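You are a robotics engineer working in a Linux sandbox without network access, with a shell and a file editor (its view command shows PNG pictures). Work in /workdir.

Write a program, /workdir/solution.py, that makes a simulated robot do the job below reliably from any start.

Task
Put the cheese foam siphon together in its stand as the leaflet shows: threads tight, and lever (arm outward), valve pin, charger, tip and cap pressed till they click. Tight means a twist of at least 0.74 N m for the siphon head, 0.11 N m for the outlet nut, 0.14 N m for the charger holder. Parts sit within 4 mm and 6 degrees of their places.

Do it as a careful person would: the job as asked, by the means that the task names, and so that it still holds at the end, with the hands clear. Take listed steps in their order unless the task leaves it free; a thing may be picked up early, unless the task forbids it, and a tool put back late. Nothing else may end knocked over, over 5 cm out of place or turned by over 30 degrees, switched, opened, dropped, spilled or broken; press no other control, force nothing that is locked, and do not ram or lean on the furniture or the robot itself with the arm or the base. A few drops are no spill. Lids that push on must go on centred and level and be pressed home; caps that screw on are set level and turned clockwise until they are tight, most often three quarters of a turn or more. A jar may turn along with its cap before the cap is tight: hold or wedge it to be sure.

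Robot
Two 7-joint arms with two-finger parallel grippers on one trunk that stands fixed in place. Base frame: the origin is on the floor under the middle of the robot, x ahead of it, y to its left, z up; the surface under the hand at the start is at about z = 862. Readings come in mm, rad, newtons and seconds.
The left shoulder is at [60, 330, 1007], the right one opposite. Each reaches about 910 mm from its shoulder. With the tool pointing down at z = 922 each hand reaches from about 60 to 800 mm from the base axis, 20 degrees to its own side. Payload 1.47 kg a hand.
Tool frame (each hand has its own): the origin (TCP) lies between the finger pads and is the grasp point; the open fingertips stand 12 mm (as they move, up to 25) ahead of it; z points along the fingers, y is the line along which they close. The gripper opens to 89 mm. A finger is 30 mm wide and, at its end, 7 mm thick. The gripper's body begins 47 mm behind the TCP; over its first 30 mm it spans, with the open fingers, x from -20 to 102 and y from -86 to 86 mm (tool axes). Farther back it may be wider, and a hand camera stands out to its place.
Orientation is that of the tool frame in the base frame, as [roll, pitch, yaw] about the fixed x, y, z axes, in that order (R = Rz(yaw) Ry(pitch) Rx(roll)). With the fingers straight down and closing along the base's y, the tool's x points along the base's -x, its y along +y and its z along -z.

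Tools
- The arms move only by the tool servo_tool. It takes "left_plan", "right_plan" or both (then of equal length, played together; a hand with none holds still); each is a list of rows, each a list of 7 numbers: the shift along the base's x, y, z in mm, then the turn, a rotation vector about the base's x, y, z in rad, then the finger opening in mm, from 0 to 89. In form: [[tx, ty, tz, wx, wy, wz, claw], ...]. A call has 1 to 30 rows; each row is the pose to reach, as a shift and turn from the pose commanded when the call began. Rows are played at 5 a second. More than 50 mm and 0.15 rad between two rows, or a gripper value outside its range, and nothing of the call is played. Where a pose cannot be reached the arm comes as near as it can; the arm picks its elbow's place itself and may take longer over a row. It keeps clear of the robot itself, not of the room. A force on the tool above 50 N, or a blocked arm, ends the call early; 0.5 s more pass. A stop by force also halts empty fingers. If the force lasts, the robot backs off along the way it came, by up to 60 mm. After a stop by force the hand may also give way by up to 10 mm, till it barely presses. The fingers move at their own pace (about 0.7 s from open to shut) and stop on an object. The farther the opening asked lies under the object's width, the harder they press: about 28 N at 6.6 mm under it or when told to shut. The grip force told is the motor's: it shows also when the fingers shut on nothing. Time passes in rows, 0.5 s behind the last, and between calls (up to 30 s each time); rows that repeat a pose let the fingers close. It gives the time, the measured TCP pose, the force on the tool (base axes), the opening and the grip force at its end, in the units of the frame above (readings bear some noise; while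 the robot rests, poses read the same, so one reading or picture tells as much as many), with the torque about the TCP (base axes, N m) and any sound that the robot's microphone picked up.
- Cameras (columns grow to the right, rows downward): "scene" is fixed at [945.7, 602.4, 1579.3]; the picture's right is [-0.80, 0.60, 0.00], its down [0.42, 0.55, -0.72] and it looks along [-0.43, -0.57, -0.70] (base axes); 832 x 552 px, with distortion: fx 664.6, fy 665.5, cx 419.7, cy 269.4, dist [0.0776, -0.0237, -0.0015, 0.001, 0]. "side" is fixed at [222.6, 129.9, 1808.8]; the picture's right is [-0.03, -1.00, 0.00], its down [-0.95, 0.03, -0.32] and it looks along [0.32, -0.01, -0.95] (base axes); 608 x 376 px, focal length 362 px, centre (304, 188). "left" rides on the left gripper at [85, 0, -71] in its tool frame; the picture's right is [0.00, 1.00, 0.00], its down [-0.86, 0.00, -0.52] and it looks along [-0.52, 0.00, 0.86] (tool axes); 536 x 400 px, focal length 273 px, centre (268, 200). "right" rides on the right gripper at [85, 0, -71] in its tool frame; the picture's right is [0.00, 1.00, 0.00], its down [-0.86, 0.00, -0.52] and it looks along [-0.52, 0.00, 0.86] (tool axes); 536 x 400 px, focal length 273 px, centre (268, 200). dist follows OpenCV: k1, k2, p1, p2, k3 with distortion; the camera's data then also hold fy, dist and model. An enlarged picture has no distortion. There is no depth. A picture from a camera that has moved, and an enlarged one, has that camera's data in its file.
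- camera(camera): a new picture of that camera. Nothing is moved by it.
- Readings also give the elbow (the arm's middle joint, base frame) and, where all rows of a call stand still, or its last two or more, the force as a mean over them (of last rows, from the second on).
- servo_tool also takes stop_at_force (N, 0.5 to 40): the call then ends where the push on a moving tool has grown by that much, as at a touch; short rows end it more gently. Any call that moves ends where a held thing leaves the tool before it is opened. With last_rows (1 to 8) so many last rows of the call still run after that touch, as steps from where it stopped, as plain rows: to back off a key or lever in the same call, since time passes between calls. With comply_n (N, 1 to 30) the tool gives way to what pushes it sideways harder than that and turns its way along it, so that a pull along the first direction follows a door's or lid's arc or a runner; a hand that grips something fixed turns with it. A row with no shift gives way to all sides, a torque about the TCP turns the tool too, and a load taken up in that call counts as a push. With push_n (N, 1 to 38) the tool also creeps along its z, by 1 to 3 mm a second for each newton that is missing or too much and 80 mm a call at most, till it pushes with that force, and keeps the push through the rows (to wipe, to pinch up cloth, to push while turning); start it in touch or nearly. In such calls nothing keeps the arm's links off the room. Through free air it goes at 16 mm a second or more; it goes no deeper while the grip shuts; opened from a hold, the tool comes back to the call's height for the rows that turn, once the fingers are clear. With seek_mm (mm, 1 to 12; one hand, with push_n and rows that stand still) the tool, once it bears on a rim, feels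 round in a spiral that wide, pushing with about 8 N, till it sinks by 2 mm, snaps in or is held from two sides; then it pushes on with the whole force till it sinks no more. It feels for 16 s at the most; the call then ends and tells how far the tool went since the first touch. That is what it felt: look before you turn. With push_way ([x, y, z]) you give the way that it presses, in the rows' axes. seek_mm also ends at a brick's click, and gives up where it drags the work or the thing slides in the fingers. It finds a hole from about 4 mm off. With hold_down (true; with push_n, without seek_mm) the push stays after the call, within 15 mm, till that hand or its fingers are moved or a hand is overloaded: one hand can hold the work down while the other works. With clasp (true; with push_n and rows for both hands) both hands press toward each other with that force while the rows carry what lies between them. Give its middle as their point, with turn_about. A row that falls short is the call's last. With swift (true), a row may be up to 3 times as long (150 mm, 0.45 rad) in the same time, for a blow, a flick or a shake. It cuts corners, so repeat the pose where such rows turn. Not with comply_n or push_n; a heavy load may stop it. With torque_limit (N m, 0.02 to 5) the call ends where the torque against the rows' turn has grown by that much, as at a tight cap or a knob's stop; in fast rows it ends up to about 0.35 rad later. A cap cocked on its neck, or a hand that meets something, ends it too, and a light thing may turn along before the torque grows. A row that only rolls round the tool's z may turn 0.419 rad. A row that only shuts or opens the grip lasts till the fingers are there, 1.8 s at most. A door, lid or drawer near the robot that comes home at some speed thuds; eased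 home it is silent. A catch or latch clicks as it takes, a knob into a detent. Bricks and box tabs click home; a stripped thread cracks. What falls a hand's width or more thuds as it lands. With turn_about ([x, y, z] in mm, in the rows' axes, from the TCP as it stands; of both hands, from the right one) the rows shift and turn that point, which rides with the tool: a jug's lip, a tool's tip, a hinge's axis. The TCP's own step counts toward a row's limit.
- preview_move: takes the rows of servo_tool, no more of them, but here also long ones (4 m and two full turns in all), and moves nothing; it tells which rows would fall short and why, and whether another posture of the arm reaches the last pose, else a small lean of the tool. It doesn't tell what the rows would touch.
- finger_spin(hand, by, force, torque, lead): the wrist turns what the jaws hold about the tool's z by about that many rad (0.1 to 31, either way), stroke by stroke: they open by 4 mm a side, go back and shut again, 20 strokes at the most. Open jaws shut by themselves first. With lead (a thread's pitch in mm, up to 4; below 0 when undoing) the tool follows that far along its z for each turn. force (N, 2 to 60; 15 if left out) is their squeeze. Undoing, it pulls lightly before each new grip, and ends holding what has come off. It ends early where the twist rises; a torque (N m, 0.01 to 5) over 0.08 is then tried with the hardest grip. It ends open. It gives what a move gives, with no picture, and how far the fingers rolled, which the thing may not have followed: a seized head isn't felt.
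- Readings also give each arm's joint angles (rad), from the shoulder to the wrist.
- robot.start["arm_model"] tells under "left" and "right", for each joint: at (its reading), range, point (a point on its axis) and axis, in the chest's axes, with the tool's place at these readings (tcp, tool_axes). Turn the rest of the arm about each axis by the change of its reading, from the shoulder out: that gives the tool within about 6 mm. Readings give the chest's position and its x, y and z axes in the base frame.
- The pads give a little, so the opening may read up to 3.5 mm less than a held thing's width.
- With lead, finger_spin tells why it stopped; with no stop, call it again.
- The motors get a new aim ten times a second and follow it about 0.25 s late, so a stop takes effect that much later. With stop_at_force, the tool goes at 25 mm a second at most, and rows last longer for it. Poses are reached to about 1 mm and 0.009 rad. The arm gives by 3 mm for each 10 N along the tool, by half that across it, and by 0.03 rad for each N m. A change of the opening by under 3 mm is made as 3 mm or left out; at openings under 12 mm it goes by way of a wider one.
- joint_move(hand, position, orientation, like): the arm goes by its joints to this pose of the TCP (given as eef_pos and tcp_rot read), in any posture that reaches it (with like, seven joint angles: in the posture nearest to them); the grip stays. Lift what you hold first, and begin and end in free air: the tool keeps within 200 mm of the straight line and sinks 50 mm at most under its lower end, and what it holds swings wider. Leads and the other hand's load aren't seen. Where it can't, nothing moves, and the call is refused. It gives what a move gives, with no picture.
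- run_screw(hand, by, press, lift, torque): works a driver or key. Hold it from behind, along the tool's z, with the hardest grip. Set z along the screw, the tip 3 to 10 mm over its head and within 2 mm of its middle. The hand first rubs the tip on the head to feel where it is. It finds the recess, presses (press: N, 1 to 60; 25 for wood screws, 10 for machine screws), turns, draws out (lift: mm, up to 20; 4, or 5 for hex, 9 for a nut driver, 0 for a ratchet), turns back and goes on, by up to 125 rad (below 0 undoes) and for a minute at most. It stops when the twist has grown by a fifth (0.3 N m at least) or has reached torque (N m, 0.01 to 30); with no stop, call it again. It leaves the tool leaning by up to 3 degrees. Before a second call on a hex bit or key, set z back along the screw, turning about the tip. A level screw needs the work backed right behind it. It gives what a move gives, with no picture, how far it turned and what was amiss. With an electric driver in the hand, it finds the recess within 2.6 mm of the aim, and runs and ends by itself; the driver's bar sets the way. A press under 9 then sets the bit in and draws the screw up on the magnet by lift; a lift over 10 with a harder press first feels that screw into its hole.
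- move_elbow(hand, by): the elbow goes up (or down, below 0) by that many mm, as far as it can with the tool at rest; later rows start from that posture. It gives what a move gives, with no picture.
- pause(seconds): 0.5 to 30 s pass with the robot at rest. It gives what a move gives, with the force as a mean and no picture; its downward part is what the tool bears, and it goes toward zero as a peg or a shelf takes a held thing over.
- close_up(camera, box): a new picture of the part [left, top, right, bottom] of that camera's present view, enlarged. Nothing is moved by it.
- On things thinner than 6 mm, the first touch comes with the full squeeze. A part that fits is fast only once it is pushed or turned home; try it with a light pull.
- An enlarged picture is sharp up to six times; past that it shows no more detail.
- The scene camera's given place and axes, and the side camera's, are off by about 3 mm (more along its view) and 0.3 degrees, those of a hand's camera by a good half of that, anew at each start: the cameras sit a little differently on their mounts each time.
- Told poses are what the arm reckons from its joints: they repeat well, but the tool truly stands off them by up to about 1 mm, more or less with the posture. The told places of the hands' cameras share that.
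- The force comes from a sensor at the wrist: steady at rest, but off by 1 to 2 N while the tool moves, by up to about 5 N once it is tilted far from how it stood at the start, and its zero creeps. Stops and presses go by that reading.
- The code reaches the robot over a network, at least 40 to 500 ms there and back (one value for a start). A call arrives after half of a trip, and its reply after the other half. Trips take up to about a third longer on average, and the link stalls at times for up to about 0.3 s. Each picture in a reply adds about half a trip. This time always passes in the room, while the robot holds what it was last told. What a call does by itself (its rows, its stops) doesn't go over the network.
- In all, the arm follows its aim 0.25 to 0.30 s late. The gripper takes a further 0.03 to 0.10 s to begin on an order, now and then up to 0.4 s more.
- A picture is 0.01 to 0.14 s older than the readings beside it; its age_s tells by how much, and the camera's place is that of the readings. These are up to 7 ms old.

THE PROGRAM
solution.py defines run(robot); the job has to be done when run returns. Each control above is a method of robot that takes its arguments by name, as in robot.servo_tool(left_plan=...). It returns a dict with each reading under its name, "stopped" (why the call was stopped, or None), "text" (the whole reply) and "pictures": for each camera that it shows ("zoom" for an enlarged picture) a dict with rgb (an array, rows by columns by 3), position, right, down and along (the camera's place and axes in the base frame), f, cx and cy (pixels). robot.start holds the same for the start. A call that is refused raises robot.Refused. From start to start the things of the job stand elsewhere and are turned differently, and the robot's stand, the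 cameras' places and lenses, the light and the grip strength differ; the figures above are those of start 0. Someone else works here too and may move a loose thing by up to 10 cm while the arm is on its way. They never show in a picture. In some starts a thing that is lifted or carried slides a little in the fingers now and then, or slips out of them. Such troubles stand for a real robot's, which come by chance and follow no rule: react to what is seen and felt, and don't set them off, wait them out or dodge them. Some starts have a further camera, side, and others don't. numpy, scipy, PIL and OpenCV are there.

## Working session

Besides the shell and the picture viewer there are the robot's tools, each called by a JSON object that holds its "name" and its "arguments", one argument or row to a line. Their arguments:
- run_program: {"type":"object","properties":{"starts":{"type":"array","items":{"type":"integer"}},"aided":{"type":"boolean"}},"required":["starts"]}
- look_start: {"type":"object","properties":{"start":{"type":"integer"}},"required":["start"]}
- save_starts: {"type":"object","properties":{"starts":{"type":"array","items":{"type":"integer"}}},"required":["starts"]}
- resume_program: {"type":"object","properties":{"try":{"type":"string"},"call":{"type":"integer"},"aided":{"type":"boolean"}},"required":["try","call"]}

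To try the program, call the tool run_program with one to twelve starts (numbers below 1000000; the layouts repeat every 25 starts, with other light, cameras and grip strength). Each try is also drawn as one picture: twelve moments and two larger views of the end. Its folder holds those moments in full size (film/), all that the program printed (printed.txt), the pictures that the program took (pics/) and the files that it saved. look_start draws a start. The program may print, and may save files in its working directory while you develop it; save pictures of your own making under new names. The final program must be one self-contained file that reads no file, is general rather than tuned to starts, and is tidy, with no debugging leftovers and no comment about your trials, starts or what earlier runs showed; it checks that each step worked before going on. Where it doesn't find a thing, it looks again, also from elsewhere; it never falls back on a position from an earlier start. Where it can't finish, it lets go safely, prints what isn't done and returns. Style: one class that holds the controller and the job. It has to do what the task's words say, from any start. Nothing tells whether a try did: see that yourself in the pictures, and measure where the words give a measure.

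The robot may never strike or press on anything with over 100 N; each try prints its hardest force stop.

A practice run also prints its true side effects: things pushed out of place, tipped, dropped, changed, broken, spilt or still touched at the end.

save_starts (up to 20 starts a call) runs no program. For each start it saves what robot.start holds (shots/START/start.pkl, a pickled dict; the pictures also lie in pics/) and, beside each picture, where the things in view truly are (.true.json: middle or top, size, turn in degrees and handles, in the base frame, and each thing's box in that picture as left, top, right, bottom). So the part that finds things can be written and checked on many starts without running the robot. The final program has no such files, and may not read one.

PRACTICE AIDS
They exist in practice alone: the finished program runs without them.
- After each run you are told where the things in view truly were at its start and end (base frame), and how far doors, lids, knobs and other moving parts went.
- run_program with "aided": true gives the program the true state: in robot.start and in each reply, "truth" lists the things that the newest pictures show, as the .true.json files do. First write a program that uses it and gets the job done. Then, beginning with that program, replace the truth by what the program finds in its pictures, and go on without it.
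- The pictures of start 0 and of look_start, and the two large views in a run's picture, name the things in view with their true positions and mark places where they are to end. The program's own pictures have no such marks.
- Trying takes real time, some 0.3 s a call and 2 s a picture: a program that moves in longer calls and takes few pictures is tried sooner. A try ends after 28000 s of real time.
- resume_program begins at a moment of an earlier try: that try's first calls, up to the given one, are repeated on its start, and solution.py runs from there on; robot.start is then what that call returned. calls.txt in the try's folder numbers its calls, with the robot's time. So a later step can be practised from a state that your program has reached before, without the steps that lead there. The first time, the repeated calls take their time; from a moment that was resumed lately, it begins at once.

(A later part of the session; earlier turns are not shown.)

View /workdir/runs/018_start26/film.png

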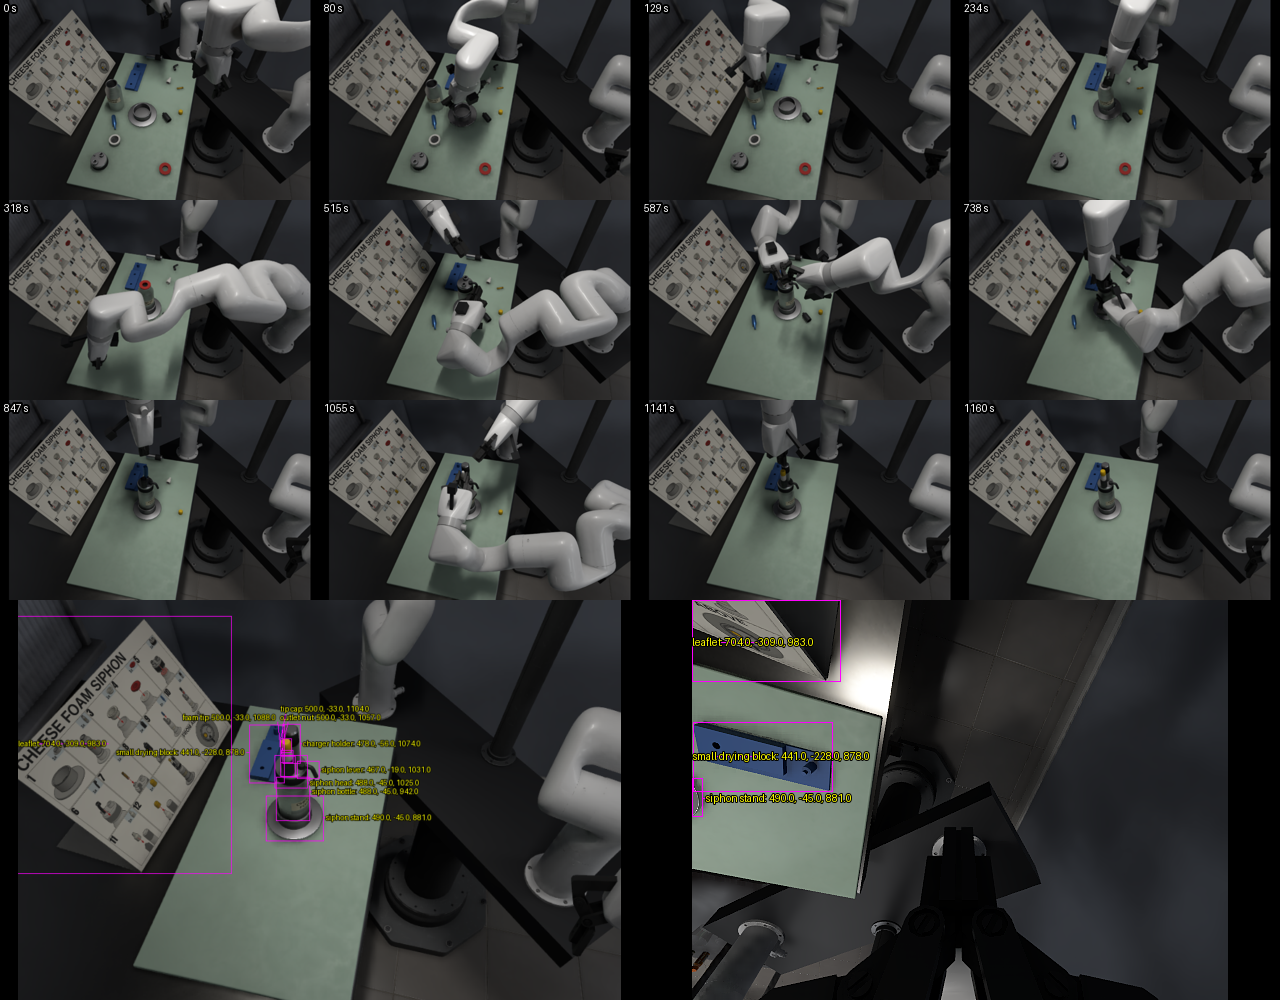

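```bash
cd /workdir; sed -n '/^#336 /,/^#353 /p' runs/018_start26/printed.txt | grep -v MOVED | cut -c1-260
```

```text
#336 t581 observe<gather l jm [ 499.   58. 1120.] q [ 0.4 -0.3  0.   2.2  0.7  0.7 -2.4] 
   measure pin [77, 78, 79] score 0.59 part moved [ 0.84  0.03 -0.6 ] [-0.01  0.    0.  ] siphon moved [-0.21  0.06  0.09] [-0.01] offset [ -0.9   -0.12 -23.45] [ 0.01 -0.    0.  ] err [ 0.8  0.6 -0.1] tilt 1/180 err [0.2 0.9 0.5] tilt 0/0 [0.66 0.53 0.51] [0.
#338 t584 steer<line_up r -1,-0.4,-8.7 r0.01 c0 stop=5 -> 496.8,-53.1,1080.5 F 1.6,-2,-0.1 M 0.04,0.01,0.32 w7.9 g28 (6s)
  > line_up pin True  
#339 t587 steer<lower r 0.2,0.1,-9.7 r0.00 c0 stop=4 -> 497.2,-53.2,1072.2 F 2,-2.7,-1.6 M 0.02,-0.01,0.31 w7.9 g28 (6s) stopped in row 9 (right hand): touch
  > lower pin True  
      truth pin [501.0, -32.0, 1057.0] yaw -90.0 tilt 179 [1041.0, 1072.0]
#341 t590 set_in<install r 0,0,-10.4 r0.00 c0 stop=25 -> 498,-53.1,1070 F 0.4,-3.9,9.7 M 0.25,-0.01,0.37 w7.9 g28 (8s)
#342 t592 let_go<set_in r 0,0,0 r0.00 c19 -> 497.9,-53.3,1069.9 F 1.7,-2.3,-0.3 M 0.08,0,0.34 w18.8 g0 (3s)
#343 t594 let_go<set_in r -8.1,-44.2,-1.2 r0.00 c19 -> 489.2,-96.9,1063.3 F 1.8,-1.8,2.4 M 0.18,0.02,0.32 w18.8 g0 (2s)
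  > set_in pin True  
#344 t597 park<press l jm [ 367.  498. 1157.] q [-0.5 -0.8 -0.   2.3  0.   1.1 -0. ] 
#345 t599 press<fasten r 0,0,0 r0.00 c0 -> 488.5,-97.5,1063.1 F 1.1,-1,2.8 M 0.12,0,0.32 w0 g23 (3s)
#346 t600 press<fasten r jm [ 489.  -97. 1133.] q [ 0.1 -0.2 -0.1  2.4  1.7  1.4  1. ] 
#347 t603 press<fasten r jm [ 502.  -31. 1135.] q [ 0.6  0.3  0.   1.2 -0.   1.7  0.9] 
#349 t606 press<fasten r -0.5,-1.2,-30.9 r0.00 c0 stop=5 -> 501,-31.8,1103.6 F 0.5,-0.7,0.8 M 0.11,0.06,0 w0 g23 (2s)
#350 t609 press<fasten r 0.6,0.2,-15.9 r0.01 c0 stop=4 -> 501.9,-31.8,1094.4 F 0.3,-0.9,1.5 M 0.14,0.03,-0.01 w0 g23 (4s) stopped in row 10 (right hand): touch
#351 t611 press<fasten r 0,0,0 r0.00 c0 push=14 -> 502.4,-31.3,1090.2 F -0.3,-0.7,9.6 M 0.08,0.09,0 w0 g23 (5s) heard: snap
#352 t613 press<fasten r 0,0,57 r0.00 c0 -> 501.8,-31.9,1140.6 F 0.6,-0.7,1.1 M 0.1,0.08,0 w0 g22 (3s)
  > press pin True  
      truth pin [501.0, -33.0, 1050.0] yaw -91.0 tilt 178 [1035.0, 1065.0]
#354 t615 park<sits r jm [ 367. -498. 1157.] q [-0.5 -0.4 -0.   1.9 -0.   1.7  0. ] 
#355 t618 observe<gather l jm [ 506.   11. 1123.] q [0.3 0.1 0.1 1.6 0.5 1.3 0.4] 
#357 t621 observe<gather l jm [ 451.  -13. 1144.] q [ 0.6 -0.3  0.   2.   0.4  0.8  1.5] 
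   measure pin [81, 82] score 0.55 part moved [-0.32 -0.    0.22] [ 0.04 -0.   -0.  ] siphon moved [0.   0.42 0.08] [0.01] offset [ 0.18 -0.06 -0.15] [-0.04  0.    0.  ] err [0.2 1.4 0.7] tilt 2/178 err [-0.1  1.4  0.6] tilt 0/0 [0.57 0.54] [0.63 0.57]
  > sits pin True  
      truth pin [501.0, -33.0, 1050.0] yaw -91.0 tilt 178 [1035.0, 1065.0]
  > install pin True  
===== nut call 359 real 932
  > plan_pick nut (np.float64(1.9688713008342122), 'left', np.int64(5113), 16)  
#360 t624 pick<fetch l 0,0,0 r0.00 c39 -> 450.3,-13.1,1144.2 F 0.6,0,-0.1 M -0.01,0.06,-0.06 w38.9 g0 (1s)
#361 t626 pick<fetch l jm [ 341.   87. 1115.] q [ 0.1 -0.8  0.3  2.4  0.6  1.1  1.5] 
#362 t629 pick<fetch l jm [436.  47. 946.] q [-0.5 -0.3  1.1  2.3  0.6  0.8  1.7] 
   seen nut v83 worth 1.10 score 0.60 shown 1.00 [448.8  40.6 874.2] err [-0.2  2.6  1.2] tilt 90/90
#364 t631 pick<fetch l 5.3,-6.3,-29.1 r0.00 c39 -> 440.9,40.5,917.6 F 0.4,-0.5,-0.1 M 0.06,0.05,-0.03 w38.9 g0 (1s)
   seen nut v84 worth 1.02 score 0.58 shown 1.00 [448.6  40.7 874.2] err [-0.4  2.7  1.2] tilt 90/90
#366 t632 pick<fetch l 0.9,-1,-4.6 r0.00 c39 -> 441.7,40,912.6 F 0.4,-0.1,-0.3 M 0.03,0.03,-0.02 w38.9 g0 (1s)
#367 t634 pick<fetch l 3,-4.8,-15.8 r0.00 c39 stop=6 -> 444.7,35.3,896.8 F 0.6,-0.2,-0.2 M 0.03,0.06,-0.04 w38.9 g0 (1s)
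#368 t636 pick<fetch l 0.6,-0.9,-2.8 r0.00 c39 stop=5 -> 445.4,34.6,893.5 F 0.5,0.2,0.1 M -0.02,0.05,-0.03 w38.9 g0 (1s)
#369 t637 pick<fetch l 0,0,0 r0.00 c0 -> 445.3,34.5,893.5 F 0.5,0,0.2 M 0.01,0.04,-0.02 w23.2 g28 (1s)
#370 t639 pick<fetch l -3.5,5.2,59.7 r0.00 c0 -> 441.8,39.7,954 F 0.7,0.1,-0.1 M 0,0.07,-0.03 w22.8 g28 (3s)
  > pick nut True  
  > fetch nut left  
#371 t640 line_up<set_in l jm [ 428.   60. 1030.] q [-0.4 -0.5  0.9  2.2  0.6  1.   1.7] 
#372 t643 line_up<set_in l jm [ 512.  -14. 1133.] q [0.2 0.6 0.  1.5 1.6 2.  1.1] 
#373 t645 steer<line_up l 0.2,0.6,-28.1 r0.00 c0 stop=5 -> 512.8,-13.3,1105.3 F 1.8,-0.3,1.5 M 0.19,-0.21,-0.26 w22.8 g28 (3s)
#375 t647 observe<gather r 0,0,0 r0.00 c89 -> 366.8,-497.8,1157 F 0.2,-0.7,1 M 0.11,0.03,0 w88.8 g0 (2s)
#376 t650 observe<gather r jm [ 474.  -78. 1169.] q [ 0.6 -0.4  0.   2.1 -0.2  0.9 -1.7] 
#378 t653 observe<gather r jm [ 454. -145. 1124.] q [ 0.3 -0.2 -0.1  1.9  0.5  1.4 -1.2] 
#379 t655 observe<gather r jm [ 500. -112. 1098.] q [ 0.  -0.  -0.1  2.1  1.3  1.5 -0.7] 
   measure nut [85, 86, 87] score 0.43 part moved [-0.67  0.18  2.28] [0.01 0.01 0.  ] siphon moved [-0.16 -0.12 -0.36] [-0.] offset [  0.26  -1.51 -44.98] [-0.01 -0.01  0.  ] err [0.3 0.9 0.2] tilt 1/0 err [-0.2  1.2  0.2] tilt 0/0 [0.41 0.45 0.38] [0.62 0.5 
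#381 t658 steer<line_up l 0.1,-1.3,-12.1 r0.01 c0 stop=5 -> 512.3,-14.1,1092.6 F 1.5,-0.1,1.3 M 0.16,-0.19,-0.21 w22.8 g28 (4s)
  > line_up nut True  
#382 t660 steer<lower l 0.7,-0.5,-9.1 r0.01 c0 stop=4 -> 512.8,-14.9,1083.6 F 1.7,0,1.1 M 0.16,-0.18,-0.22 w22.8 g28 (3s)
#383 t664 lower<set_in l 0,0,-23 r0.00 c0 stop=4 -> 513.7,-14.8,1066.8 F 2.5,-0.5,1.9 M 0.15,-0.17,-0.21 w22.8 g28 (6s) stopped in row 12 (left hand): touch
  > lower nut True  
      truth nut [502.0, -33.0, 1063.0] yaw -47.0 tilt 0 [1041.0, 1085.0]
#385 t665 let_go<set_in l 0,0,0 r0.00 c34 -> 513.5,-14.9,1066.8 F 1.6,-0.1,1.4 M 0.16,-0.2,-0.22 w34 g0 (3s)
#386 t667 let_go<set_in l 23.7,36.4,-11.7 r0.00 c34 -> 536.9,21.5,1054.9 F 1.7,-0.4,1.4 M 0.15,-0.19,-0.27 w34 g0 (1s)
  > set_in nut True  
#387 t670 park<screw r jm [ 367. -498. 1157.] q [-0.5 -0.4 -0.   1.9 -0.   1.7  0. ] 
#388 t672 steady<screw l 0,0,0 r0.00 c89 -> 536.9,21.4,1054.9 F 1.5,-0.2,1 M 0.12,-0.14,-0.22 w88.3 g0 (1s)
#389 t675 steady<screw l jm [ 549.   83. 1023.] q [ 0.   0.6 -0.   1.8  1.5  1.9 -0.7] 
#390 t678 steady<screw l jm [489.  34. 976.] q [ 0.1  0.2  0.   2.3  1.6  1.3 -2.4] 
#391 t682 steady<screw l 0.5,-69.7,-10.6 r0.00 c89 stop=6 -> 489,-35.3,965.4 F 1.5,0.4,0.8 M 0.11,0.03,-0.24 w88.3 g0 (3s)
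#392 t684 steady<screw l 0,0,0 r0.00 c0 -> 489.1,-35,965.4 F 0.3,0.3,1.2 M -0.03,-0.02,-0.17 w61.9 g28 (3s)
  > steady left True  
#393 t685 crown<screw r 0,0,0 r0.00 c33 -> 366.9,-497.6,1156.8 F 0.5,-0.5,0.8 M 0.08,0.07,0 w32.9 g0 (3s)
#394 t688 crown<screw r jm [ 501.  -31. 1125.] q [ 0.6  0.2  0.1  1.3 -0.   1.6 -1.5] 
#395 t689 crown<screw r 0.1,-0.7,-14.6 r0.01 c33 -> 501.6,-32.1,1109.9 F 0.1,-0.8,0.5 M 0.12,0.01,0 w32.9 g0 (3s)
#397 t692 crown<screw r -0.7,0.3,-29.7 r0.01 c33 stop=6 -> 500.5,-31.1,1081.2 F 0.1,-0.9,1 M 0.14,0.02,0.01 w32.9 g0 (5s)
  > crown right -3.6  
#398 t693 wind<screw r 0,0,0 r0.00 c0 -> 500.2,-31.3,1081.3 F -0.9,-1.2,1 M 0.09,0.03,0 w23.2 g28 (3s)
#399 t696 roll<wind r 0,0,-1.3 r3.60 c0 torq=0.1 -> 501.2,-33.7,1080.4 F 0.1,-4.1,4 M -0.07,0.18,0.02 w23.2 g28 (10s)
#400 t698 wind<screw r 0,0,0 r0.00 c33 -> 501.4,-34,1080.3 F 0.2,-0.6,0.6 M 0.1,0.02,0 w32.4 g0 (5s)
#401 t701 roll<wind r 0,0,0 r3.58 c33 -> 500.8,-31.7,1079.9 F 0.4,-0.7,1 M 0.1,0.05,0.01 w32.4 g0 (7s)
#402 t702 wind<screw r 0,0,0 r0.00 c0 -> 500.6,-31.7,1080.2 F -0.9,-1.4,1.4 M 0.11,0.05,-0.01 w23.6 g28 (3s)
#403 t705 roll<wind r 0,0,-1.3 r3.60 c0 torq=0.1 -> 500.8,-33.1,1078.8 F -0.2,-4.3,4 M -0.05,0.15,0.02 w23.6 g28 (9s)
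#404 t707 wind<screw r 0,0,0 r0.00 c33 -> 500.7,-33.6,1078.7 F 0.2,-0.8,1.1 M 0.12,0.02,0 w32.4 g0 (5s)
#405 t710 roll<wind r 0,0,0 r3.60 c33 -> 500.6,-31.8,1078.5 F 0.1,-0.7,0.7 M 0.11,0.02,0 w32.4 g0 (7s)
#406 t711 wind<screw r 0,0,0 r0.00 c0 -> 501,-32,1078.7 F -1.2,-1.5,0.9 M 0.08,0.07,-0.01 w22.8 g28 (4s)
#407 t714 roll<wind r 0,0,-1.3 r3.60 c0 torq=0.1 -> 500.9,-33.6,1077.3 F -0.3,-3.9,4 M -0.05,0.16,0.02 w22.8 g28 (12s)
#408 t716 wind<screw r 0,0,0 r0.00 c33 -> 501.1,-31.9,1076.8 F 0.2,-1,0.8 M 0.15,0.02,0 w32.9 g0 (4s)
#409 t718 roll<wind r 0,0,0 r3.61 c33 -> 500.7,-32.1,1077.1 F 0.2,-0.8,0.7 M 0.13,0.02,0 w32.9 g0 (7s)
#410 t720 wind<screw r 0,0,0 r0.00 c0 -> 500.5,-32.2,1077.1 F -0.9,-1,0.8 M 0.1,0.02,0.01 w22.8 g28 (4s)
#411 t724 roll<wind r 0,0,-1.3 r3.60 c0 torq=0.1 -> 500.8,-33,1076.1 F 0.4,-4.2,1.4 M 0.07,-0.07,0.02 w22.8 g28 (15s)
#412 t725 wind<screw r 0,0,0 r0.00 c33 -> 500.6,-31.5,1075.8 F 0,-0.9,0.7 M 0.14,-0.02,0 w32.9 g0 (4s)
#413 t728 roll<wind r 0,0,0 r3.59 c33 -> 500.6,-31.7,1075.4 F 0,-1.1,0.5 M 0.16,-0.01,0 w33.1 g0 (7s)
#414 t729 wind<screw r 0,0,0 r0.00 c0 -> 500.4,-31.9,1075.4 F -0.9,-1.4,1.1 M 0.11,0.06,-0.01 w23.6 g28 (3s)
#415 t734 roll<wind r 0,0,-1.3 r3.60 c0 torq=0.1 -> 500.9,-33.6,1074.4 F 0.7,-3.5,1 M -0.04,0.11,0.01 w23.6 g28 (16s)
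#416 t735 wind<screw r 0,0,0 r0.00 c33 -> 500.5,-31.8,1074.1 F 0.1,-0.8,1 M 0.12,0,0 w32.4 g0 (3s)
#417 t738 roll<wind r 0,0,0 r3.61 c33 -> 500.9,-31.7,1073.7 F 0.5,-0.5,0.7 M 0.09,0.06,-0.01 w32.4 g0 (7s)
#418 t739 wind<screw r 0,0,0 r0.00 c0 -> 500.2,-32,1074 F -0.8,-1.6,1.1 M 0.13,0.04,-0.01 w23.6 g28 (4s)
#419 t741 roll<wind r 0,0,-1.3 r3.60 c0 torq=0.1 -> 500.4,-32.1,1073.8 F -0.3,-0.9,0.7 M 0.15,0.02,-0.13 w23.6 g28 (6s) stopped in row 5 (right hand): the torque grew by the amount asked; the commanded pose is now the measured one
#420 t742 roll<wind r 0,0,0 r0.03 c0 -> 500.3,-32.1,1073.8 F -0.2,-1.2,0.6 M 0.13,-0.02,0.14 w23.6 g28 (3s)
#421 t743 roll<wind r 0,0,0 r0.03 c0 -> 500.3,-32.1,1073.8 F -0.3,-0.8,0.9 M 0.08,0.01,0.15 w23.6 g28 (3s)
#422 t744 roll<wind r 0,0,0 r0.03 c0 -> 500.3,-32,1073.8 F 0.3,-0.9,1.1 M 0.06,0.02,0.15 w23.6 g28 (4s)
#423 t745 roll<wind r 0,0,0 r0.03 c0 -> 500.2,-31.9,1073.8 F 0.6,-1,0.8 M 0.09,0.03,0.12 w23.6 g28 (4s)
#424 t746 roll<wind r 0,0,0 r0.03 c0 -> 500.3,-32,1073.8 F 0.9,-0.5,0.8 M 0.13,-0.01,0.14 w23.6 g28 (3s)
#425 t747 roll<wind r 0,0,0 r0.03 c0 -> 500.3,-31.9,1073.8 F 0.5,-1.2,1.3 M 0.06,0.04,0.2 w23.2 g28 (4s)
#426 t748 wind<screw r 0,0,0 r0.00 c33 -> 500.3,-31.9,1073.8 F 0.3,-0.8,0.7 M 0.12,0.03,0 w32.4 g0 (3s)
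#427 t750 screw<fasten r 0,0,45 r0.00 c33 -> 500.3,-32.4,1117.9 F 0,-1.1,0.7 M 0.17,-0.01,0 w32.4 g0 (4s)
#428 t751 let_go<screw l 0,0,0 r0.00 c73 -> 488.5,-35.1,965.4 F 1.6,0.2,0.7 M 0.08,0.02,-0.26 w72.5 g0 (2s)
#429 t753 let_go<screw l 0.1,69.1,10.9 r0.00 c73 -> 488.4,33.9,976.2 F 1.4,-0.2,0.5 M 0.07,0.02,-0.22 w72.5 g0 (1s)
  > screw nut True  
#430 t755 park<sits r jm [ 382. -312. 1260.] q [-0.  -0.3  0.1  1.5 -0.   2.  -0.4] 
#431 t757 park<sits r jm [ 367. -498. 1157.] q [-0.5 -0.4 -0.   1.9  0.   1.7  0. ] 
#432 t758 observe<gather l 0,0,0 r0.00 c89 -> 488.8,34,976.3 F 1.1,0.2,0.6 M 0.09,0.01,-0.19 w88.8 g0 (1s)
#433 t761 observe<gather l jm [ 489.   34. 1182.] q [ 0.1 -0.1  0.   2.1  1.5  1.4 -1.9] 
#434 t764 observe<gather l jm [ 430.  -20. 1104.] q [ 0.3  0.   0.2  1.7  0.6  1.4 -1.9] 
#435 t766 observe<gather l jm [ 481.  -40. 1138.] q [ 0.8  0.2  0.1  1.3 -0.3  1.5 -2. ] 
#437 t768 observe<gather l jm [ 480.    4. 1149.] q [ 0.5  0.2 -0.   1.4  0.4  1.6 -2.1] 
#438 t770 observe<gather l jm [ 531.   68. 1088.] q [ 0.3  0.  -0.1  1.9  1.   1.3 -2.5] 
   measure nut [89, 90] score 0.55 part moved [-0.68 -0.1   0.61] [-0.  0. -0.] siphon moved [-0.67 -0.04  0.34] [-0.] offset [ 0.05  0.11 -0.27] [ 0. -0.  0.] err [-0.8  1.1  0.8] tilt 0/0 err [-0.7  1.   0.6] tilt 0/0 [0.56 0.55] [0.61 0.62]
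  > sits nut True  
      truth nut [501.0, -33.0, 1057.0] yaw -43.0 tilt 0 [1035.0, 1079.0]
  > install nut True  
===== charger call 440 real 1222
  > plan_pick charger (np.float64(0.9529022660213977), 'right', np.int64(4824), 16)  
#441 t776 park<pick l jm [ 367.  498. 1157.] q [-0.5 -0.4 -0.   1.9 -0.   1.7  0. ] 
#442 t778 pick<fetch r 0,0,0 r0.00 c34 -> 367.5,-497.9,1156.8 F -0.2,-0.7,0.9 M 0.11,-0.04,0 w32.4 g0 (1s)
#443 t780 pick<fetch r jm [632. -70. 943.] q [ 0.   0.6  0.6  1.3 -0.3  1.3 -0.6] 
   seen charger v91 worth 1.02 score 0.73 shown 1.00 [638.4 -54.3 872.5] err [0.1 1.7 1.5] tilt 90/90
#445 t782 pick<fetch r 1.4,0.4,-30 r0.01 c34 -> 632.7,-69.2,912.3 F -0.4,-1.1,0.8 M 0.18,-0.07,0 w32.4 g0 (1s)
   seen charger v92 worth 0.99 score 0.72 shown 1.00 [638.5 -54.4 872. ] err [0.1 1.6 1. ] tilt 90/90
#447 t784 pick<fetch r 0.7,0.5,-4.4 r0.00 c34 -> 633.7,-68.8,909.1 F 0.3,-1,1 M 0.15,0.03,0.01 w32.4 g0 (1s)
#448 t785 pick<fetch r -0.3,0.1,-18.2 r0.00 c34 stop=6 -> 633.3,-68.5,889.9 F 0,-1.1,0.7 M 0.18,-0.01,0 w32.4 g0 (1s)
#449 t786 pick<fetch r 0.1,-0.2,-2 r0.01 c34 stop=5 -> 633.6,-68.6,888.1 F -0.2,-1.1,0.8 M 0.17,-0.04,0 w32.4 g0 (1s)
#450 t788 pick<fetch r 0,0,0 r0.00 c0 -> 633.7,-68.7,888.5 F 0.6,-1.3,1.7 M 0.19,0,-0.01 w17.6 g28 (1s)
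#451 t790 pick<fetch r 0,0,60 r0.00 c0 -> 633.1,-68.2,948.5 F 0,-0.9,0.2 M 0.15,-0.01,0 w17.6 g28 (1s)
  > pick charger True  
  > fetch charger right  
#452 t793 line_up<set_in r jm [ 524. -118. 1182.] q [-0.   0.3  0.6  1.1 -0.1  1.8 -0.7] 
#453 t799 line_up<set_in r jm [ 429. -139. 1134.] q [ 0.2 -0.7 -0.1  2.7  1.8  1.   1. ] 
#454 t801 line_up<set_in r jm [ 469.  -70. 1133.] q [ 0.3 -0.5 -0.   2.6  2.1  0.9  0.9] 
#455 t804 steer<line_up r 0.8,0.7,-28 r0.00 c0 stop=5 -> 469.5,-69.1,1104.6 F 1.1,-2.4,-1.5 M 0.2,-0.08,0.38 w17.6 g28 (5s)
#457 t808 observe<gather l jm [ 483.   27. 1128.] q [ 0.4 -0.3  0.   2.3  1.3  0.8  2.3] 
#459 t812 observe<gather l jm [ 440.   83. 1106.] q [ 0.9 -0.5 -0.2  2.3 -0.3  0.9  1.4] 
#460 t815 observe<gather l jm [ 409.  -13. 1080.] q [ 1.4 -0.5 -0.5  2.6 -2.2  0.6  0.7] 
   measure charger [93, 94, 95] score 0.52 part moved [-1.09  0.08  0.25] [-0.    0.01 -0.01] siphon moved [-0.26 -0.27 -0.23] [-0.01] offset [  0.56  -0.7  -23.69] [ 0.   -0.01  0.  ] err [-0.7  1.   0.5] tilt 1/0 err [-0.9  0.8  0.3] tilt 0/0 [0.48 0.52 0.53
#462 t818 steer<line_up r 0.2,-0.9,-8.8 r0.01 c0 stop=5 -> 470.5,-70.2,1096.1 F 1.3,-2.5,-1.3 M 0.17,-0.06,0.4 w17.6 g27 (6s)
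  > line_up charger True  
#463 t821 steer<lower r -0.9,0,-10.2 r0.01 c0 stop=4 -> 469.6,-70,1086.9 F 1.7,-3.3,0.9 M 0.18,-0.11,0.41 w17.6 g28 (6s)
#464 t823 lower<set_in r 0,0,-6.1 r0.00 c0 stop=4 -> 469.4,-70.1,1083.3 F 1.9,-2.6,-0.9 M 0.2,-0.09,0.42 w17.6 g28 (4s) stopped in row 4 (right hand): touch
  > lower charger True  
      truth charger [478.0, -56.0, 1070.0] yaw -119.0 tilt 1 [1037.0, 1103.0]
#466 t826 set_in<install r 0,0,-6.6 r0.00 c0 stop=25 -> 469.2,-70.5,1081.9 F -0.3,-3.7,4.2 M 0.24,-0.07,0.44 w17.6 g27 (5s)
#467 t827 let_go<set_in r 0,0,0 r0.00 c29 -> 469.2,-70.5,1081.8 F 1.5,-2.7,-1.2 M 0.2,-0.09,0.43 w28.3 g0 (3s)
#468 t829 let_go<set_in r -22.2,-39.1,-1 r0.00 c29 -> 446.5,-108.6,1076.4 F 1.4,-2.8,-1.5 M 0.24,-0.1,0.43 w28.3 g0 (1s)
  > set_in charger True  
#469 t831 park<press l jm [ 496.  366. 1135.] q [ 0.4 -0.7 -0.3  2.5 -1.1  0.8  0.3] 
#470 t833 park<press l jm [ 367.  498. 1157.] q [-0.5 -0.8  0.   2.3 -0.   1.1  0. ] 
#471 t834 press<fasten r 0,0,0 r0.00 c0 -> 446.7,-108.6,1076.4 F 1.2,-2.6,-1.3 M 0.22,-0.09,0.39 w0 g20 (1s)
#472 t836 press<fasten r jm [ 414. -181. 1092.] q [ 0.1 -0.7 -0.3  2.9  1.7  1.1  0.8] 
#473 t839 press<fasten r jm [ 478.  -55. 1170.] q [ 0.5  0.2  0.1  1.3 -0.   1.7  0.9] 
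< truncated lines 156-210 >
...wn right -3.6  
#522 t930 wind<screw r 0,0,0 r0.00 c0 -> 477.8,-54.3,1114.6 F -1.5,-1.7,0.8 M 0.14,-0.02,0 w26.8 g28 (4s)
#523 t932 roll<wind r 0,0,-1.3 r3.60 c0 torq=0.1 -> 477.9,-55.9,1113.8 F 0,-4.2,0.7 M -0.04,0.1,0.02 w26.8 g28 (11s)
#524 t934 wind<screw r 0,0,0 r0.00 c38 -> 477.6,-54.5,1113.8 F -0.1,-0.8,0.2 M 0.12,-0.03,0.01 w37.9 g0 (4s)
#525 t936 roll<wind r 0,0,0 r3.60 c38 -> 478,-54.2,1113.5 F -0.2,-1.1,0 M 0.16,-0.04,0 w37.9 g0 (8s)
#526 t938 wind<screw r 0,0,0 r0.00 c0 -> 477.7,-54.6,1113.6 F -0.9,-1.4,0.2 M 0.15,-0.04,0 w26.4 g28 (4s)
#527 t941 roll<wind r 0,0,-1.3 r3.60 c0 torq=0.1 -> 477.7,-55.7,1112.6 F 0,-3.6,0.6 M -0.07,-0.02,0.02 w26.4 g28 (13s)
#528 t942 wind<screw r 0,0,0 r0.00 c38 -> 477.4,-54.3,1112.3 F -0.3,-1,0.1 M 0.15,-0.06,0 w38.4 g0 (4s)
#529 t945 roll<wind r 0,0,0 r3.60 c38 -> 477.9,-54,1112.6 F -0.3,-0.8,0.3 M 0.12,-0.07,0.01 w38.4 g0 (8s)
#530 t946 wind<screw r 0,0,0 r0.00 c0 -> 477.6,-53.9,1112.8 F -1.3,-1.4,0.7 M 0.13,-0.02,0.01 w26.8 g28 (4s)
#531 t950 roll<wind r 0,0,-1.3 r3.60 c0 torq=0.1 -> 478,-55.5,1111.7 F 0.2,-4.5,3.2 M -0.03,0.03,0.03 w26.8 g28 (12s)
#532 t952 wind<screw r 0,0,0 r0.00 c38 -> 477.8,-56.3,1111.7 F -0.3,-1.1,0.2 M 0.16,-0.06,0 w37.6 g0 (7s)
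#533 t954 roll<wind r 0,0,0 r3.60 c38 -> 478.2,-53.9,1111.2 F -0.1,-0.7,0.1 M 0.12,-0.04,0.01 w37.6 g0 (8s)
#534 t956 wind<screw r 0,0,0 r0.00 c0 -> 478,-54.4,1111.2 F -1.4,-1.5,0.9 M 0.1,0.01,-0.01 w26.8 g28 (4s)
#535 t962 roll<wind r 0,0,-1.3 r3.60 c0 torq=0.1 -> 477.7,-55.3,1110.2 F 0.5,-3.8,1.9 M 0.03,-0.06,0.03 w26.8 g28 (22s)
#536 t963 wind<screw r 0,0,0 r0.00 c38 -> 478,-54.2,1109.3 F -0.5,-1.2,0.4 M 0.18,-0.08,0.01 w37.9 g0 (4s)
#537 t966 roll<wind r 0,0,0 r3.60 c38 -> 477.5,-54.6,1110.1 F -0.2,-1.1,0.1 M 0.17,-0.04,0 w37.9 g0 (9s)
#538 t967 wind<screw r 0,0,0 r0.00 c0 -> 477.3,-54.6,1110.2 F -0.8,-1.4,0.5 M 0.16,-0.04,-0.01 w26.4 g28 (3s)
#539 t973 roll<wind r 0,0,-1.3 r3.60 c0 torq=0.1 -> 477.7,-55.5,1109.2 F 0,-4,2.6 M -0.03,0.07,0.01 w26.4 g28 (24s)
#540 t974 wind<screw r 0,0,0 r0.00 c38 -> 477.4,-53.9,1108 F -0.5,-1.1,0.4 M 0.17,-0.08,0 w37.6 g0 (4s)
#541 t977 roll<wind r 0,0,0 r3.60 c38 -> 477.7,-54.3,1108.2 F -0.3,-0.6,0.1 M 0.09,-0.06,0 w37.6 g0 (8s)
#542 t978 wind<screw r 0,0,0 r0.00 c0 -> 477.4,-54.3,1108.3 F -0.9,-1.1,0.8 M 0.1,-0.02,0 w26.4 g28 (5s)
#543 t980 roll<wind r 0,0,-1.3 r3.60 c0 torq=0.1 -> 477.5,-54.5,1108 F -0.5,-0.9,0.3 M 0.11,-0.08,-0.13 w26.4 g28 (7s) stopped in row 5 (right hand): the torque grew by the amount asked; the commanded pose is now the measured one
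#544 t981 roll<wind r 0,0,0 r0.03 c0 -> 477.2,-54.3,1107.9 F -0.5,-1.3,0.2 M 0.18,-0.08,0.14 w26.4 g28 (4s)
#545 t982 roll<wind r 0,0,0 r0.03 c0 -> 477.3,-54.3,1107.9 F -0.5,-0.4,0.2 M -0.01,-0.07,0.16 w26.4 g27 (5s)
#546 t983 roll<wind r 0,0,0 r0.03 c0 -> 477.3,-54.3,1107.9 F -0.5,-1,0.3 M 0.15,-0.06,0.18 w26.4 g28 (5s)
#547 t984 roll<wind r 0,0,0 r0.03 c0 -> 477.3,-54.2,1107.9 F -0.2,-0.6,0.8 M 0.06,-0.06,0.19 w26.4 g28 (4s)
#548 t985 roll<wind r 0,0,0 r0.03 c0 -> 477.4,-54.2,1107.9 F -0.4,-1.5,0.2 M 0.21,-0.09,0.2 w26.4 g28 (4s)
#549 t986 roll<wind r 0,0,0 r0.03 c0 -> 477.4,-54.2,1107.9 F -0.4,-1.2,0.4 M 0.18,-0.09,0.22 w26.4 g28 (4s)
#550 t987 wind<screw r 0,0,0 r0.00 c38 -> 477.4,-54.2,1107.9 F -0.4,-0.9,0.3 M 0.14,-0.08,0.01 w37.2 g0 (4s)
#551 t989 screw<fasten r 0,0,45 r0.00 c38 -> 477.5,-54.4,1153.2 F -0.6,-0.5,0.2 M 0.07,-0.1,0 w37.6 g0 (4s)
#552 t990 let_go<screw l 0,0,0 r0.00 c73 -> 488.1,-34.1,969.2 F 1.2,0,1 M 0.14,0.03,-0.22 w72.5 g0 (2s)
#553 t992 let_go<screw l 0.1,66.3,22.5 r0.00 c73 -> 487.9,31.9,992.1 F 0.9,0,1.3 M 0.18,0.02,-0.18 w72.5 g0 (1s)
  > screw holder True  
#554 t995 park<sits l jm [ 367.  498. 1157.] q [-0.5 -0.4 -0.   1.9 -0.   1.7  0. ] 
#555 t997 observe<gather r 0,0,0 r0.00 c89 -> 477.6,-54.7,1153.1 F -0.4,-1.1,0.1 M 0.16,-0.07,0.01 w88.8 g0 (1s)
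#556 t1000 observe<gather r jm [ 415. -137. 1175.] q [ 0.2 -0.7 -0.   2.4  0.9  1.1 -0.7] 
#557 t1001 observe<gather r jm [ 415. -137. 1105.] q [ 0.2 -0.7 -0.   2.5  1.   1.  -0.9] 
#559 t1004 observe<gather r jm [ 417. -120. 1136.] q [ 0.6 -0.8  0.   2.5 -0.3  0.6 -0.9] 
   measure holder [105, 106] score 0.51 part moved [-0.28 -0.2  -0.26] [ 0. -0. -0.] siphon moved [-0.31 -0.22 -0.6 ] [-0.03] offset [-0.4   0.37 -0.31] [-0.  0.  0.] err [-0.5  1.5  1. ] tilt 0/0 err [0.  1.3 1.3] tilt 0/0 [0.53 0.49] [0.62 0.66]
  > sits holder True  
      truth holder [478.0, -56.0, 1074.0] yaw -97.0 tilt 0 [1035.0, 1112.0]
  > install holder True  
===== tip call 561 real 1652
  > plan_pick tip (np.float64(1.5431096016701724), 'left', np.int64(234), 16)  
#562 t1008 park<pick r jm [ 367. -498. 1157.] q [-0.5 -0.8 -0.   2.3  0.   1.1 -0. ] 
#563 t1010 pick<fetch l 0,0,0 r0.00 c35 -> 367.6,497.5,1157.1 F 0.4,-0.6,0.6 M 0.1,0.04,-0.04 w34.4 g0 (1s)
#564 t1013 pick<fetch l jm [ 341. -109. 1182.] q [ 0.   0.5  1.4  1.1 -0.3  1.8 -1.3] 
#565 t1015 pick<fetch l jm [ 341. -109.  944.] q [-0.3  0.6  1.4  1.9 -0.4  1.1 -1.3] 
   seen tip v107 worth 1.17 score 0.84 shown 1.00 [ 328.4 -118.1  873.1] err [-0.6  0.9  2.1] tilt 90/90
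#567 t1017 pick<fetch l -4.8,-2.8,-28.7 r0.00 c35 -> 336.4,-113,915.1 F 0.4,-0.7,0.6 M 0.11,0.03,-0.07 w34.4 g0 (1s)
   seen tip v108 worth 1.00 score 0.82 shown 1.00 [ 328.5 -118.4  872.9] err [-0.5  0.6  1.9] tilt 90/90
#569 t1018 pick<fetch l -0.2,0.3,-4.9 r0.01 c35 -> 336.3,-112.1,911 F 0.5,-0.4,0.5 M 0.06,0.02,-0.05 w34.4 g0 (1s)
#570 t1020 pick<fetch l -3.6,-3.2,-17.2 r0.01 c35 stop=6 -> 333.2,-115.4,893.4 F 0.5,-0.5,0.4 M 0.08,0.05,-0.06 w34.4 g0 (1s)
#571 t1021 pick<fetch l -1.2,-0.4,-2.5 r0.01 c35 stop=5 -> 332,-115.4,890.7 F 0.6,-0.7,0.5 M 0.12,0.06,-0.06 w34.4 g0 (1s)
#572 t1022 pick<fetch l 0,0,0 r0.00 c0 -> 331.9,-115.4,890.6 F 0.5,-0.7,0.4 M 0.11,0.04,-0.06 w18.8 g28 (1s)
#573 t1024 pick<fetch l 4.2,3.1,59.8 r0.00 c0 -> 335.8,-112.2,950.9 F 0.1,-0.4,0.2 M 0.07,-0.01,-0.06 w18.8 g28 (2s)
  > pick tip True  
  > fetch tip left  
#574 t1026 line_up<set_in l jm [ 336. -112. 1107.] q [-0.2  0.5  1.5  1.5 -0.3  1.5 -1.3] 
#575 t1029 line_up<set_in l jm [ 302.   22. 1182.] q [-0.7  0.2  1.1  1.7  0.8  2.  -1.6] 
#576 REFUSED joint_move left [ 512.9   -18.01 1132.84] it found no way there; nothing moved
#576 t1038 line_up<set_in l 210,-39.3,-48.9 r0.87 c0 stop=8 -> 512.4,-18.3,1133.1 F 1.4,-0.7,1.4 M 0.1,-0.22,-0.23 w18.8 g28 (14s)
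#577 t1040 steer<line_up l 0.4,0.4,-28.3 r0.00 c0 stop=5 -> 512.8,-17.8,1104.8 F 1.2,-0.6,1.7 M 0.15,-0.23,-0.23 w18.8 g27 (5s)
#579 t1044 observe<gather r jm [ 506.  -99. 1141.] q [-0.  -0.   0.1  1.8  1.   1.5  0.4] 
#581 t1047 observe<gather r jm [ 351. -180. 1182.] q [ 0.4 -0.6  0.1  2.   0.   1.5 -0.2] 
#582 t1049 observe<gather r jm [ 432.  -40. 1139.] q [ 0.9 -0.5  0.   2.3 -1.   0.8 -0.8] 
   measure tip [109, 110, 111] score 0.44 part moved [0.66 2.48 0.82] [-0.03  0.04 -0.  ] siphon moved [ 0.3   0.07 -0.17] [0.] offset [  0.13  -2.48 -21.05] [ 0.03 -0.05  0.  ] err [-0.1  0.8  0.8] tilt 3/3 err [0.4 1.  1.2] tilt 1/0 [0.42 0.45 0.42] [0.5  0.
#584 t1052 steer<line_up l -0.4,-2.8,-9.2 r0.05 c0 stop=5 -> 512.9,-20.3,1095.4 F 1.6,-0.9,1.7 M 0.14,-0.26,-0.28 w18.8 g28 (6s)
  > line_up tip True  
#585 t1054 steer<lower l -0.1,-0.1,-9.7 r0.00 c0 stop=4 -> 512.2,-20.3,1090 F 1.7,-0.4,2.2 M 0.14,-0.23,-0.27 w18.8 g28 (7s) stopped in row 8 (left hand): touch
  > lower tip True  
      truth tip [500.0, -33.0, 1093.0] yaw 47.0 tilt 1 [1076.0, 1110.0]
#587 t1058 set_in<install l 0,0,-9.3 r0.00 c0 stop=25 -> 512.2,-20.2,1084.9 F 2.2,0.1,8.1 M 0.13,-0.22,-0.24 w18.8 g28 (9s) heard: snap
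#588 t1059 let_go<set_in l 0,0,0 r0.00 c30 -> 512.2,-20.1,1084.8 F 1.5,-0.5,2.1 M 0.2,-0.3,-0.23 w29.5 g0 (4s)
#589 t1061 let_go<set_in l 30.9,31.2,-9.9 r0.00 c30 -> 543,10.8,1071.2 F 1.4,-1,1.9 M 0.16,-0.24,-0.28 w29.5 g0 (1s)
  > set_in tip True  
#590 t1063 park<sits l jm [ 526.  209. 1034.] q [-0.4  0.4  0.5  1.5  0.4  1.7 -0.9] 
#591 t1065 park<sits l jm [ 367.  498. 1157.] q [-0.5 -0.4 -0.   1.9 -0.   1.6  0. ] 
#592 t1067 observe<gather r jm [ 446.  -44. 1151.] q [ 0.8 -0.4  0.   2.2 -0.5  0.8 -1.2] 
#594 t1070 observe<gather r jm [ 447. -122. 1167.] q [ 0.4 -0.3  0.   1.9  0.2  1.3 -1.1] 
#595 t1072 observe<gather r jm [ 470. -131. 1119.] q [ 0.  -0.2 -0.   2.1  1.   1.3 -1.1] 
   measure tip [112, 113] score 0.51 part moved [-0.49  0.51 -0.04] [-0.03 -0.01 -0.  ] siphon moved [-0.45 -0.09 -0.12] [0.] offset [ 0.02 -0.2  -0.09] [ 0.03  0.01 -0.  ] err [-0.2  1.4  0.7] tilt 2/2 err [0.  0.8 1.1] tilt 0/0 [0.41 0.64] [0.41 0.62]
  > sits tip True  
      truth tip [500.0, -33.0, 1088.0] yaw 47.0 tilt 2 [1071.0, 1105.0]
  > install tip True  
===== cap call 597 real 1764
  > plan_pick cap (np.float64(1.2522974300780239), 'right', np.int64(2384), 16)  
#598 t1076 pick<fetch r 0,0,0 r0.00 c34 -> 469.7,-131.9,1118.8 F 0.2,-1.6,0.2 M 0.16,0.01,0.06 w34 g0 (2s)
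#599 t1078 pick<fetch r jm [ 331. -132. 1058.] q [ 0.4 -0.6 -0.1  2.4  0.5  1.3 -0.9] 
#600 t1079 pick<fetch r jm [297. -59. 995.] q [ 0.8 -0.6  0.   2.5  0.2  1.  -0.7] 
#601 t1081 pick<fetch r jm [382.  39. 945.] q [ 0.8 -0.1  0.   2.2  0.2  0.7 -0.7] 
   seen cap v114 worth 1.14 score 0.82 shown 1.00 [384.6  51.3 870.9] err [-0.4  1.3 -0.1] tilt 0/0
#603 t1083 pick<fetch r 1.5,7.1,-28.8 r0.00 c34 -> 384,46.9,917.2 F -0.5,-1.1,-0.1 M 0.18,-0.09,0 w34 g0 (1s)
   seen cap v115 worth 1.08 score 0.78 shown 1.00 [384.8  51.2 871.4] err [-0.2  1.2  0.4] tilt 0/0
#605 t1084 pick<fetch r 0,0.9,-5.7 r0.01 c34 -> 383.2,47.3,911.3 F -0.5,-1.1,-0.1 M 0.17,-0.09,0 w34 g0 (1s)
#606 t1086 pick<fetch r 1.8,4.8,-16.2 r0.01 c34 stop=6 -> 385.4,52.2,894.6 F -0.6,-1.4,0 M 0.2,-0.1,0 w34 g0 (1s)
#607 t1087 pick<fetch r -0.3,0.7,-2.4 r0.01 c34 stop=5 -> 385.2,52.5,892.2 F -0.5,-0.9,0 M 0.14,-0.09,0 w34 g0 (1s)
#608 t1088 pick<fetch r 0,0,0 r0.00 c0 -> 385.2,52.5,892.2 F -0.3,-1,0.1 M 0.16,-0.06,0.01 w18 g28 (2s)
#609 t1090 pick<fetch r -1.1,-5.1,59.8 r0.00 c0 -> 384,47.4,952.4 F -0.4,-1.2,-0.4 M 0.2,-0.07,0 w18 g28 (2s)
  > pick cap True  
  > fetch cap right  
#610 t1092 line_up<set_in r jm [ 384.   48. 1107.] q [ 0.8 -0.1  0.   1.8  0.2  1.2 -0.6] 
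#611 t1093 line_up<set_in r jm [ 501.  -31. 1175.] q [ 0.6  0.  -0.1  1.5  0.1  1.4 -0.3] 
#612 t1095 steer<line_up r -0.2,0.2,-27.8 r0.00 c0 stop=5 -> 501,-31.3,1148.4 F -0.5,-1.1,-0.2 M 0.17,-0.09,0.03 w18 g28 (3s)
#614 t1097 observe<gather l 0,0,0 r0.00 c89 -> 367.3,497.8,1156.8 F 0,-0.7,0 M 0.11,-0.01,-0.03 w88.8 g0 (2s)
#615 t1100 observe<gather l jm [ 506.  468. 1190.] q [ 0.3 -0.5 -0.2  2.3 -1.2  1.1  0.8] 
#616 t1102 observe<gather l jm [ 426.   45. 1097.] q [ 1.2 -0.7 -0.5  2.7 -2.5  0.5  1.6] 
#618 t1107 observe<gather l jm [403. 167. 970.] q [ 0.7 -0.5 -0.2  2.6 -0.3  0.8  0.1] 
#619 t1110 observe<gather l jm [ 439.   55. 1096.] q [ 0.3 -0.4  0.   2.6  1.8  1.  -1.4] 
   measure cap [116, 117, 118] score 0.47 part moved [-0.49  0.39  0.12] [0.01 0.   0.  ] siphon moved [-0.04  0.05 -0.46] [0.] offset [  0.44  -0.39 -22.85] [-0.01 -0.    0.  ] err [-0.5  1.1  0.5] tilt 1/0 err [-0.1  0.8  0.2] tilt 0/2 [0.31 0.4  0.55] [0.5 
#621 t1113 steer<line_up r 0.3,-0.1,-9.8 r0.01 c0 stop=5 -> 501.1,-31.8,1137.8 F -0.6,-1.1,-0.5 M 0.19,-0.12,0.02 w18 g28 (3s)
  > line_up cap True  
#622 t1115 steer<lower r 0.3,0.4,-10 r0.01 c0 stop=4 -> 501.2,-30.9,1127.7 F -0.8,-0.9,-0.3 M 0.14,-0.14,0.02 w18 g28 (4s)
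#623 t1117 lower<set_in r 0,0,-3 r0.00 c0 stop=4 -> 501.4,-30.8,1127.2 F -0.8,-1.1,2.2 M 0.15,-0.11,0.02 w18 g28 (4s)
  > lower cap True  
      truth cap [500.0, -33.0, 1106.0] yaw 51.0 tilt 1 [1097.0, 1115.0]
#625 t1119 set_in<install r 0,0,-6.4 r0.00 c0 stop=25 -> 501.8,-30.5,1126.7 F -1.2,-2.1,10.7 M 0.12,-0.04,0.03 w18 g28 (9s)
#626 t1121 let_go<set_in r 0,0,0 r0.00 c29 -> 501.6,-30.8,1126.8 F -0.7,-1,-0.6 M 0.18,-0.13,0.02 w28.8 g0 (5s)
#627 t1123 let_go<set_in r -8.3,-8.5,43.4 r0.00 c29 -> 492.9,-39.3,1162.1 F -0.6,-0.7,-0.5 M 0.13,-0.11,0.02 w28.8 g0 (1s)
  > set_in cap True  
#628 t1126 park<press l jm [ 367.  498. 1157.] q [-0.5 -0.8  0.   2.3  0.   1.1  0. ] 
#629 t1127 press<fasten r 0,0,0 r0.00 c0 -> 492.8,-39,1162.1 F -0.2,-0.9,-0.7 M 0.16,-0.07,0.03 w0 g23 (1s)
#630 t1130 press<fasten r jm [ 500.  -32. 1182.] q [ 0.6  0.3  0.   1.  -0.   1.8 -1.2] 
#632 t1132 press<fasten r 0.4,-0.7,-33.2 r0.01 c0 stop=5 -> 499.9,-32.6,1148.9 F -0.6,-0.5,-0.3 M 0.08,-0.11,0.01 w0 g23 (2s)
#633 t1135 press<fasten r 0.1,0.4,-14 r0.01 c0 stop=4 -> 500.3,-32.9,1139.8 F -0.3,-0.3,0.3 M 0.04,-0.05,0.01 w0 g22 (5s) stopped in row 10 (right hand): touch
#634 t1137 press<fasten r 0,0,0 r0.00 c0 push=14 -> 500.5,-32.6,1139.3 F -1.3,-1.4,13.4 M 0.03,-0.03,0.01 w0 g22 (7s)
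#635 t1139 press<fasten r 0,0,0 r0.00 c0 push=26 -> 500.8,-32.5,1138.1 F -2.2,-1.7,25.7 M 0,-0.09,0 w0 g22 (7s) heard: snap
#636 t1141 press<fasten r 0,0,55 r0.00 c0 -> 500.8,-32.3,1172.5 F -0.1,-0.4,-0.7 M 0.06,-0.04,0 w0 g23 (4s)
  > press cap True  
      truth cap [500.0, -33.0, 1104.0] yaw 51.0 tilt 0 [1095.0, 1113.0]
#638 t1145 park<sits r jm [ 367. -498. 1157.] q [-0.5 -0.4 -0.   1.9 -0.   1.7  0. ] 
#639 t1148 observe<gather l jm [ 490.   33. 1155.] q [ 0.3 -0.2  0.   2.   0.9  1.1 -0.3] 
#641 t1151 observe<gather l jm [ 467.   34. 1119.] q [ 0.5 -0.3  0.1  2.1  0.2  0.9 -1.4] 
#642 t1153 observe<gather l jm [ 446.  -14. 1165.] q [ 0.8 -0.3  0.   2.1 -0.5  0.7 -2.4] 
   measure cap [120, 121] score 0.47 part moved [-0.26  0.42  0.81] [-0.    0.   -0.01] siphon moved [-0.26  0.14 -0.  ] [0.] offset [ 0.02 -0.37 -0.81] [ 0. -0.  0.] err [-0.2  1.2  0.5] tilt 0/0 err [-0.2  0.9  0.2] tilt 0/0 [0.38 0.55] [0.66 0.72]
  > sits cap True  
      truth cap [500.0, -33.0, 1104.0] yaw 51.0 tilt 0 [1095.0, 1113.0]
  > install cap True  
#645 t1159 park<withdraw l jm [ 367.  498. 1157.] q [-0.5 -0.8  0.   2.3 -0.   1.1  0. ] 
The siphon is put together.
      truth stand [490.0, -45.0, 881.0] yaw -115.0 tilt 0 [862.0, 900.0]
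      truth bottle [488.0, -45.0, 942.0] yaw -157.0 tilt 0 [870.0, 1015.0]
      truth sieve [488.0, -44.0, 1010.0] yaw -7.0 tilt 0 [1001.0, 1019.0]
      truth gasket [488.0, -44.0, 1018.0] yaw 160.0 tilt 0 [1013.0, 1023.0]
      truth head [488.0, -45.0, 1025.0] yaw -135.0 tilt 0 [1003.0, 1047.0]
      truth lever [467.0, -19.0, 1031.0] yaw -138.0 tilt 0 [1016.0, 1046.0]
      truth pin [500.0, -33.0, 1050.0] yaw -93.0 tilt 180 [1035.0, 1065.0]
      truth nut [500.0, -33.0, 1057.0] yaw -44.0 tilt 0 [1035.0, 1079.0]
      truth charger [477.0, -56.0, 1069.0] yaw -120.0 tilt 1 [1036.0, 1101.0]
      truth holder [478.0, -56.0, 1074.0] yaw -97.0 tilt 0 [1035.0, 1112.0]
      truth tip [500.0, -33.0, 1088.0] yaw 47.0 tilt 0 [1071.0, 1104.0]
      truth cap [500.0, -33.0, 1104.0] yaw 51.0 tilt 0 [1095.0, 1113.0]
real 1890 s, in calls 1794 s, pictures 121
                                                                                                                                                                                                                                                                    
```

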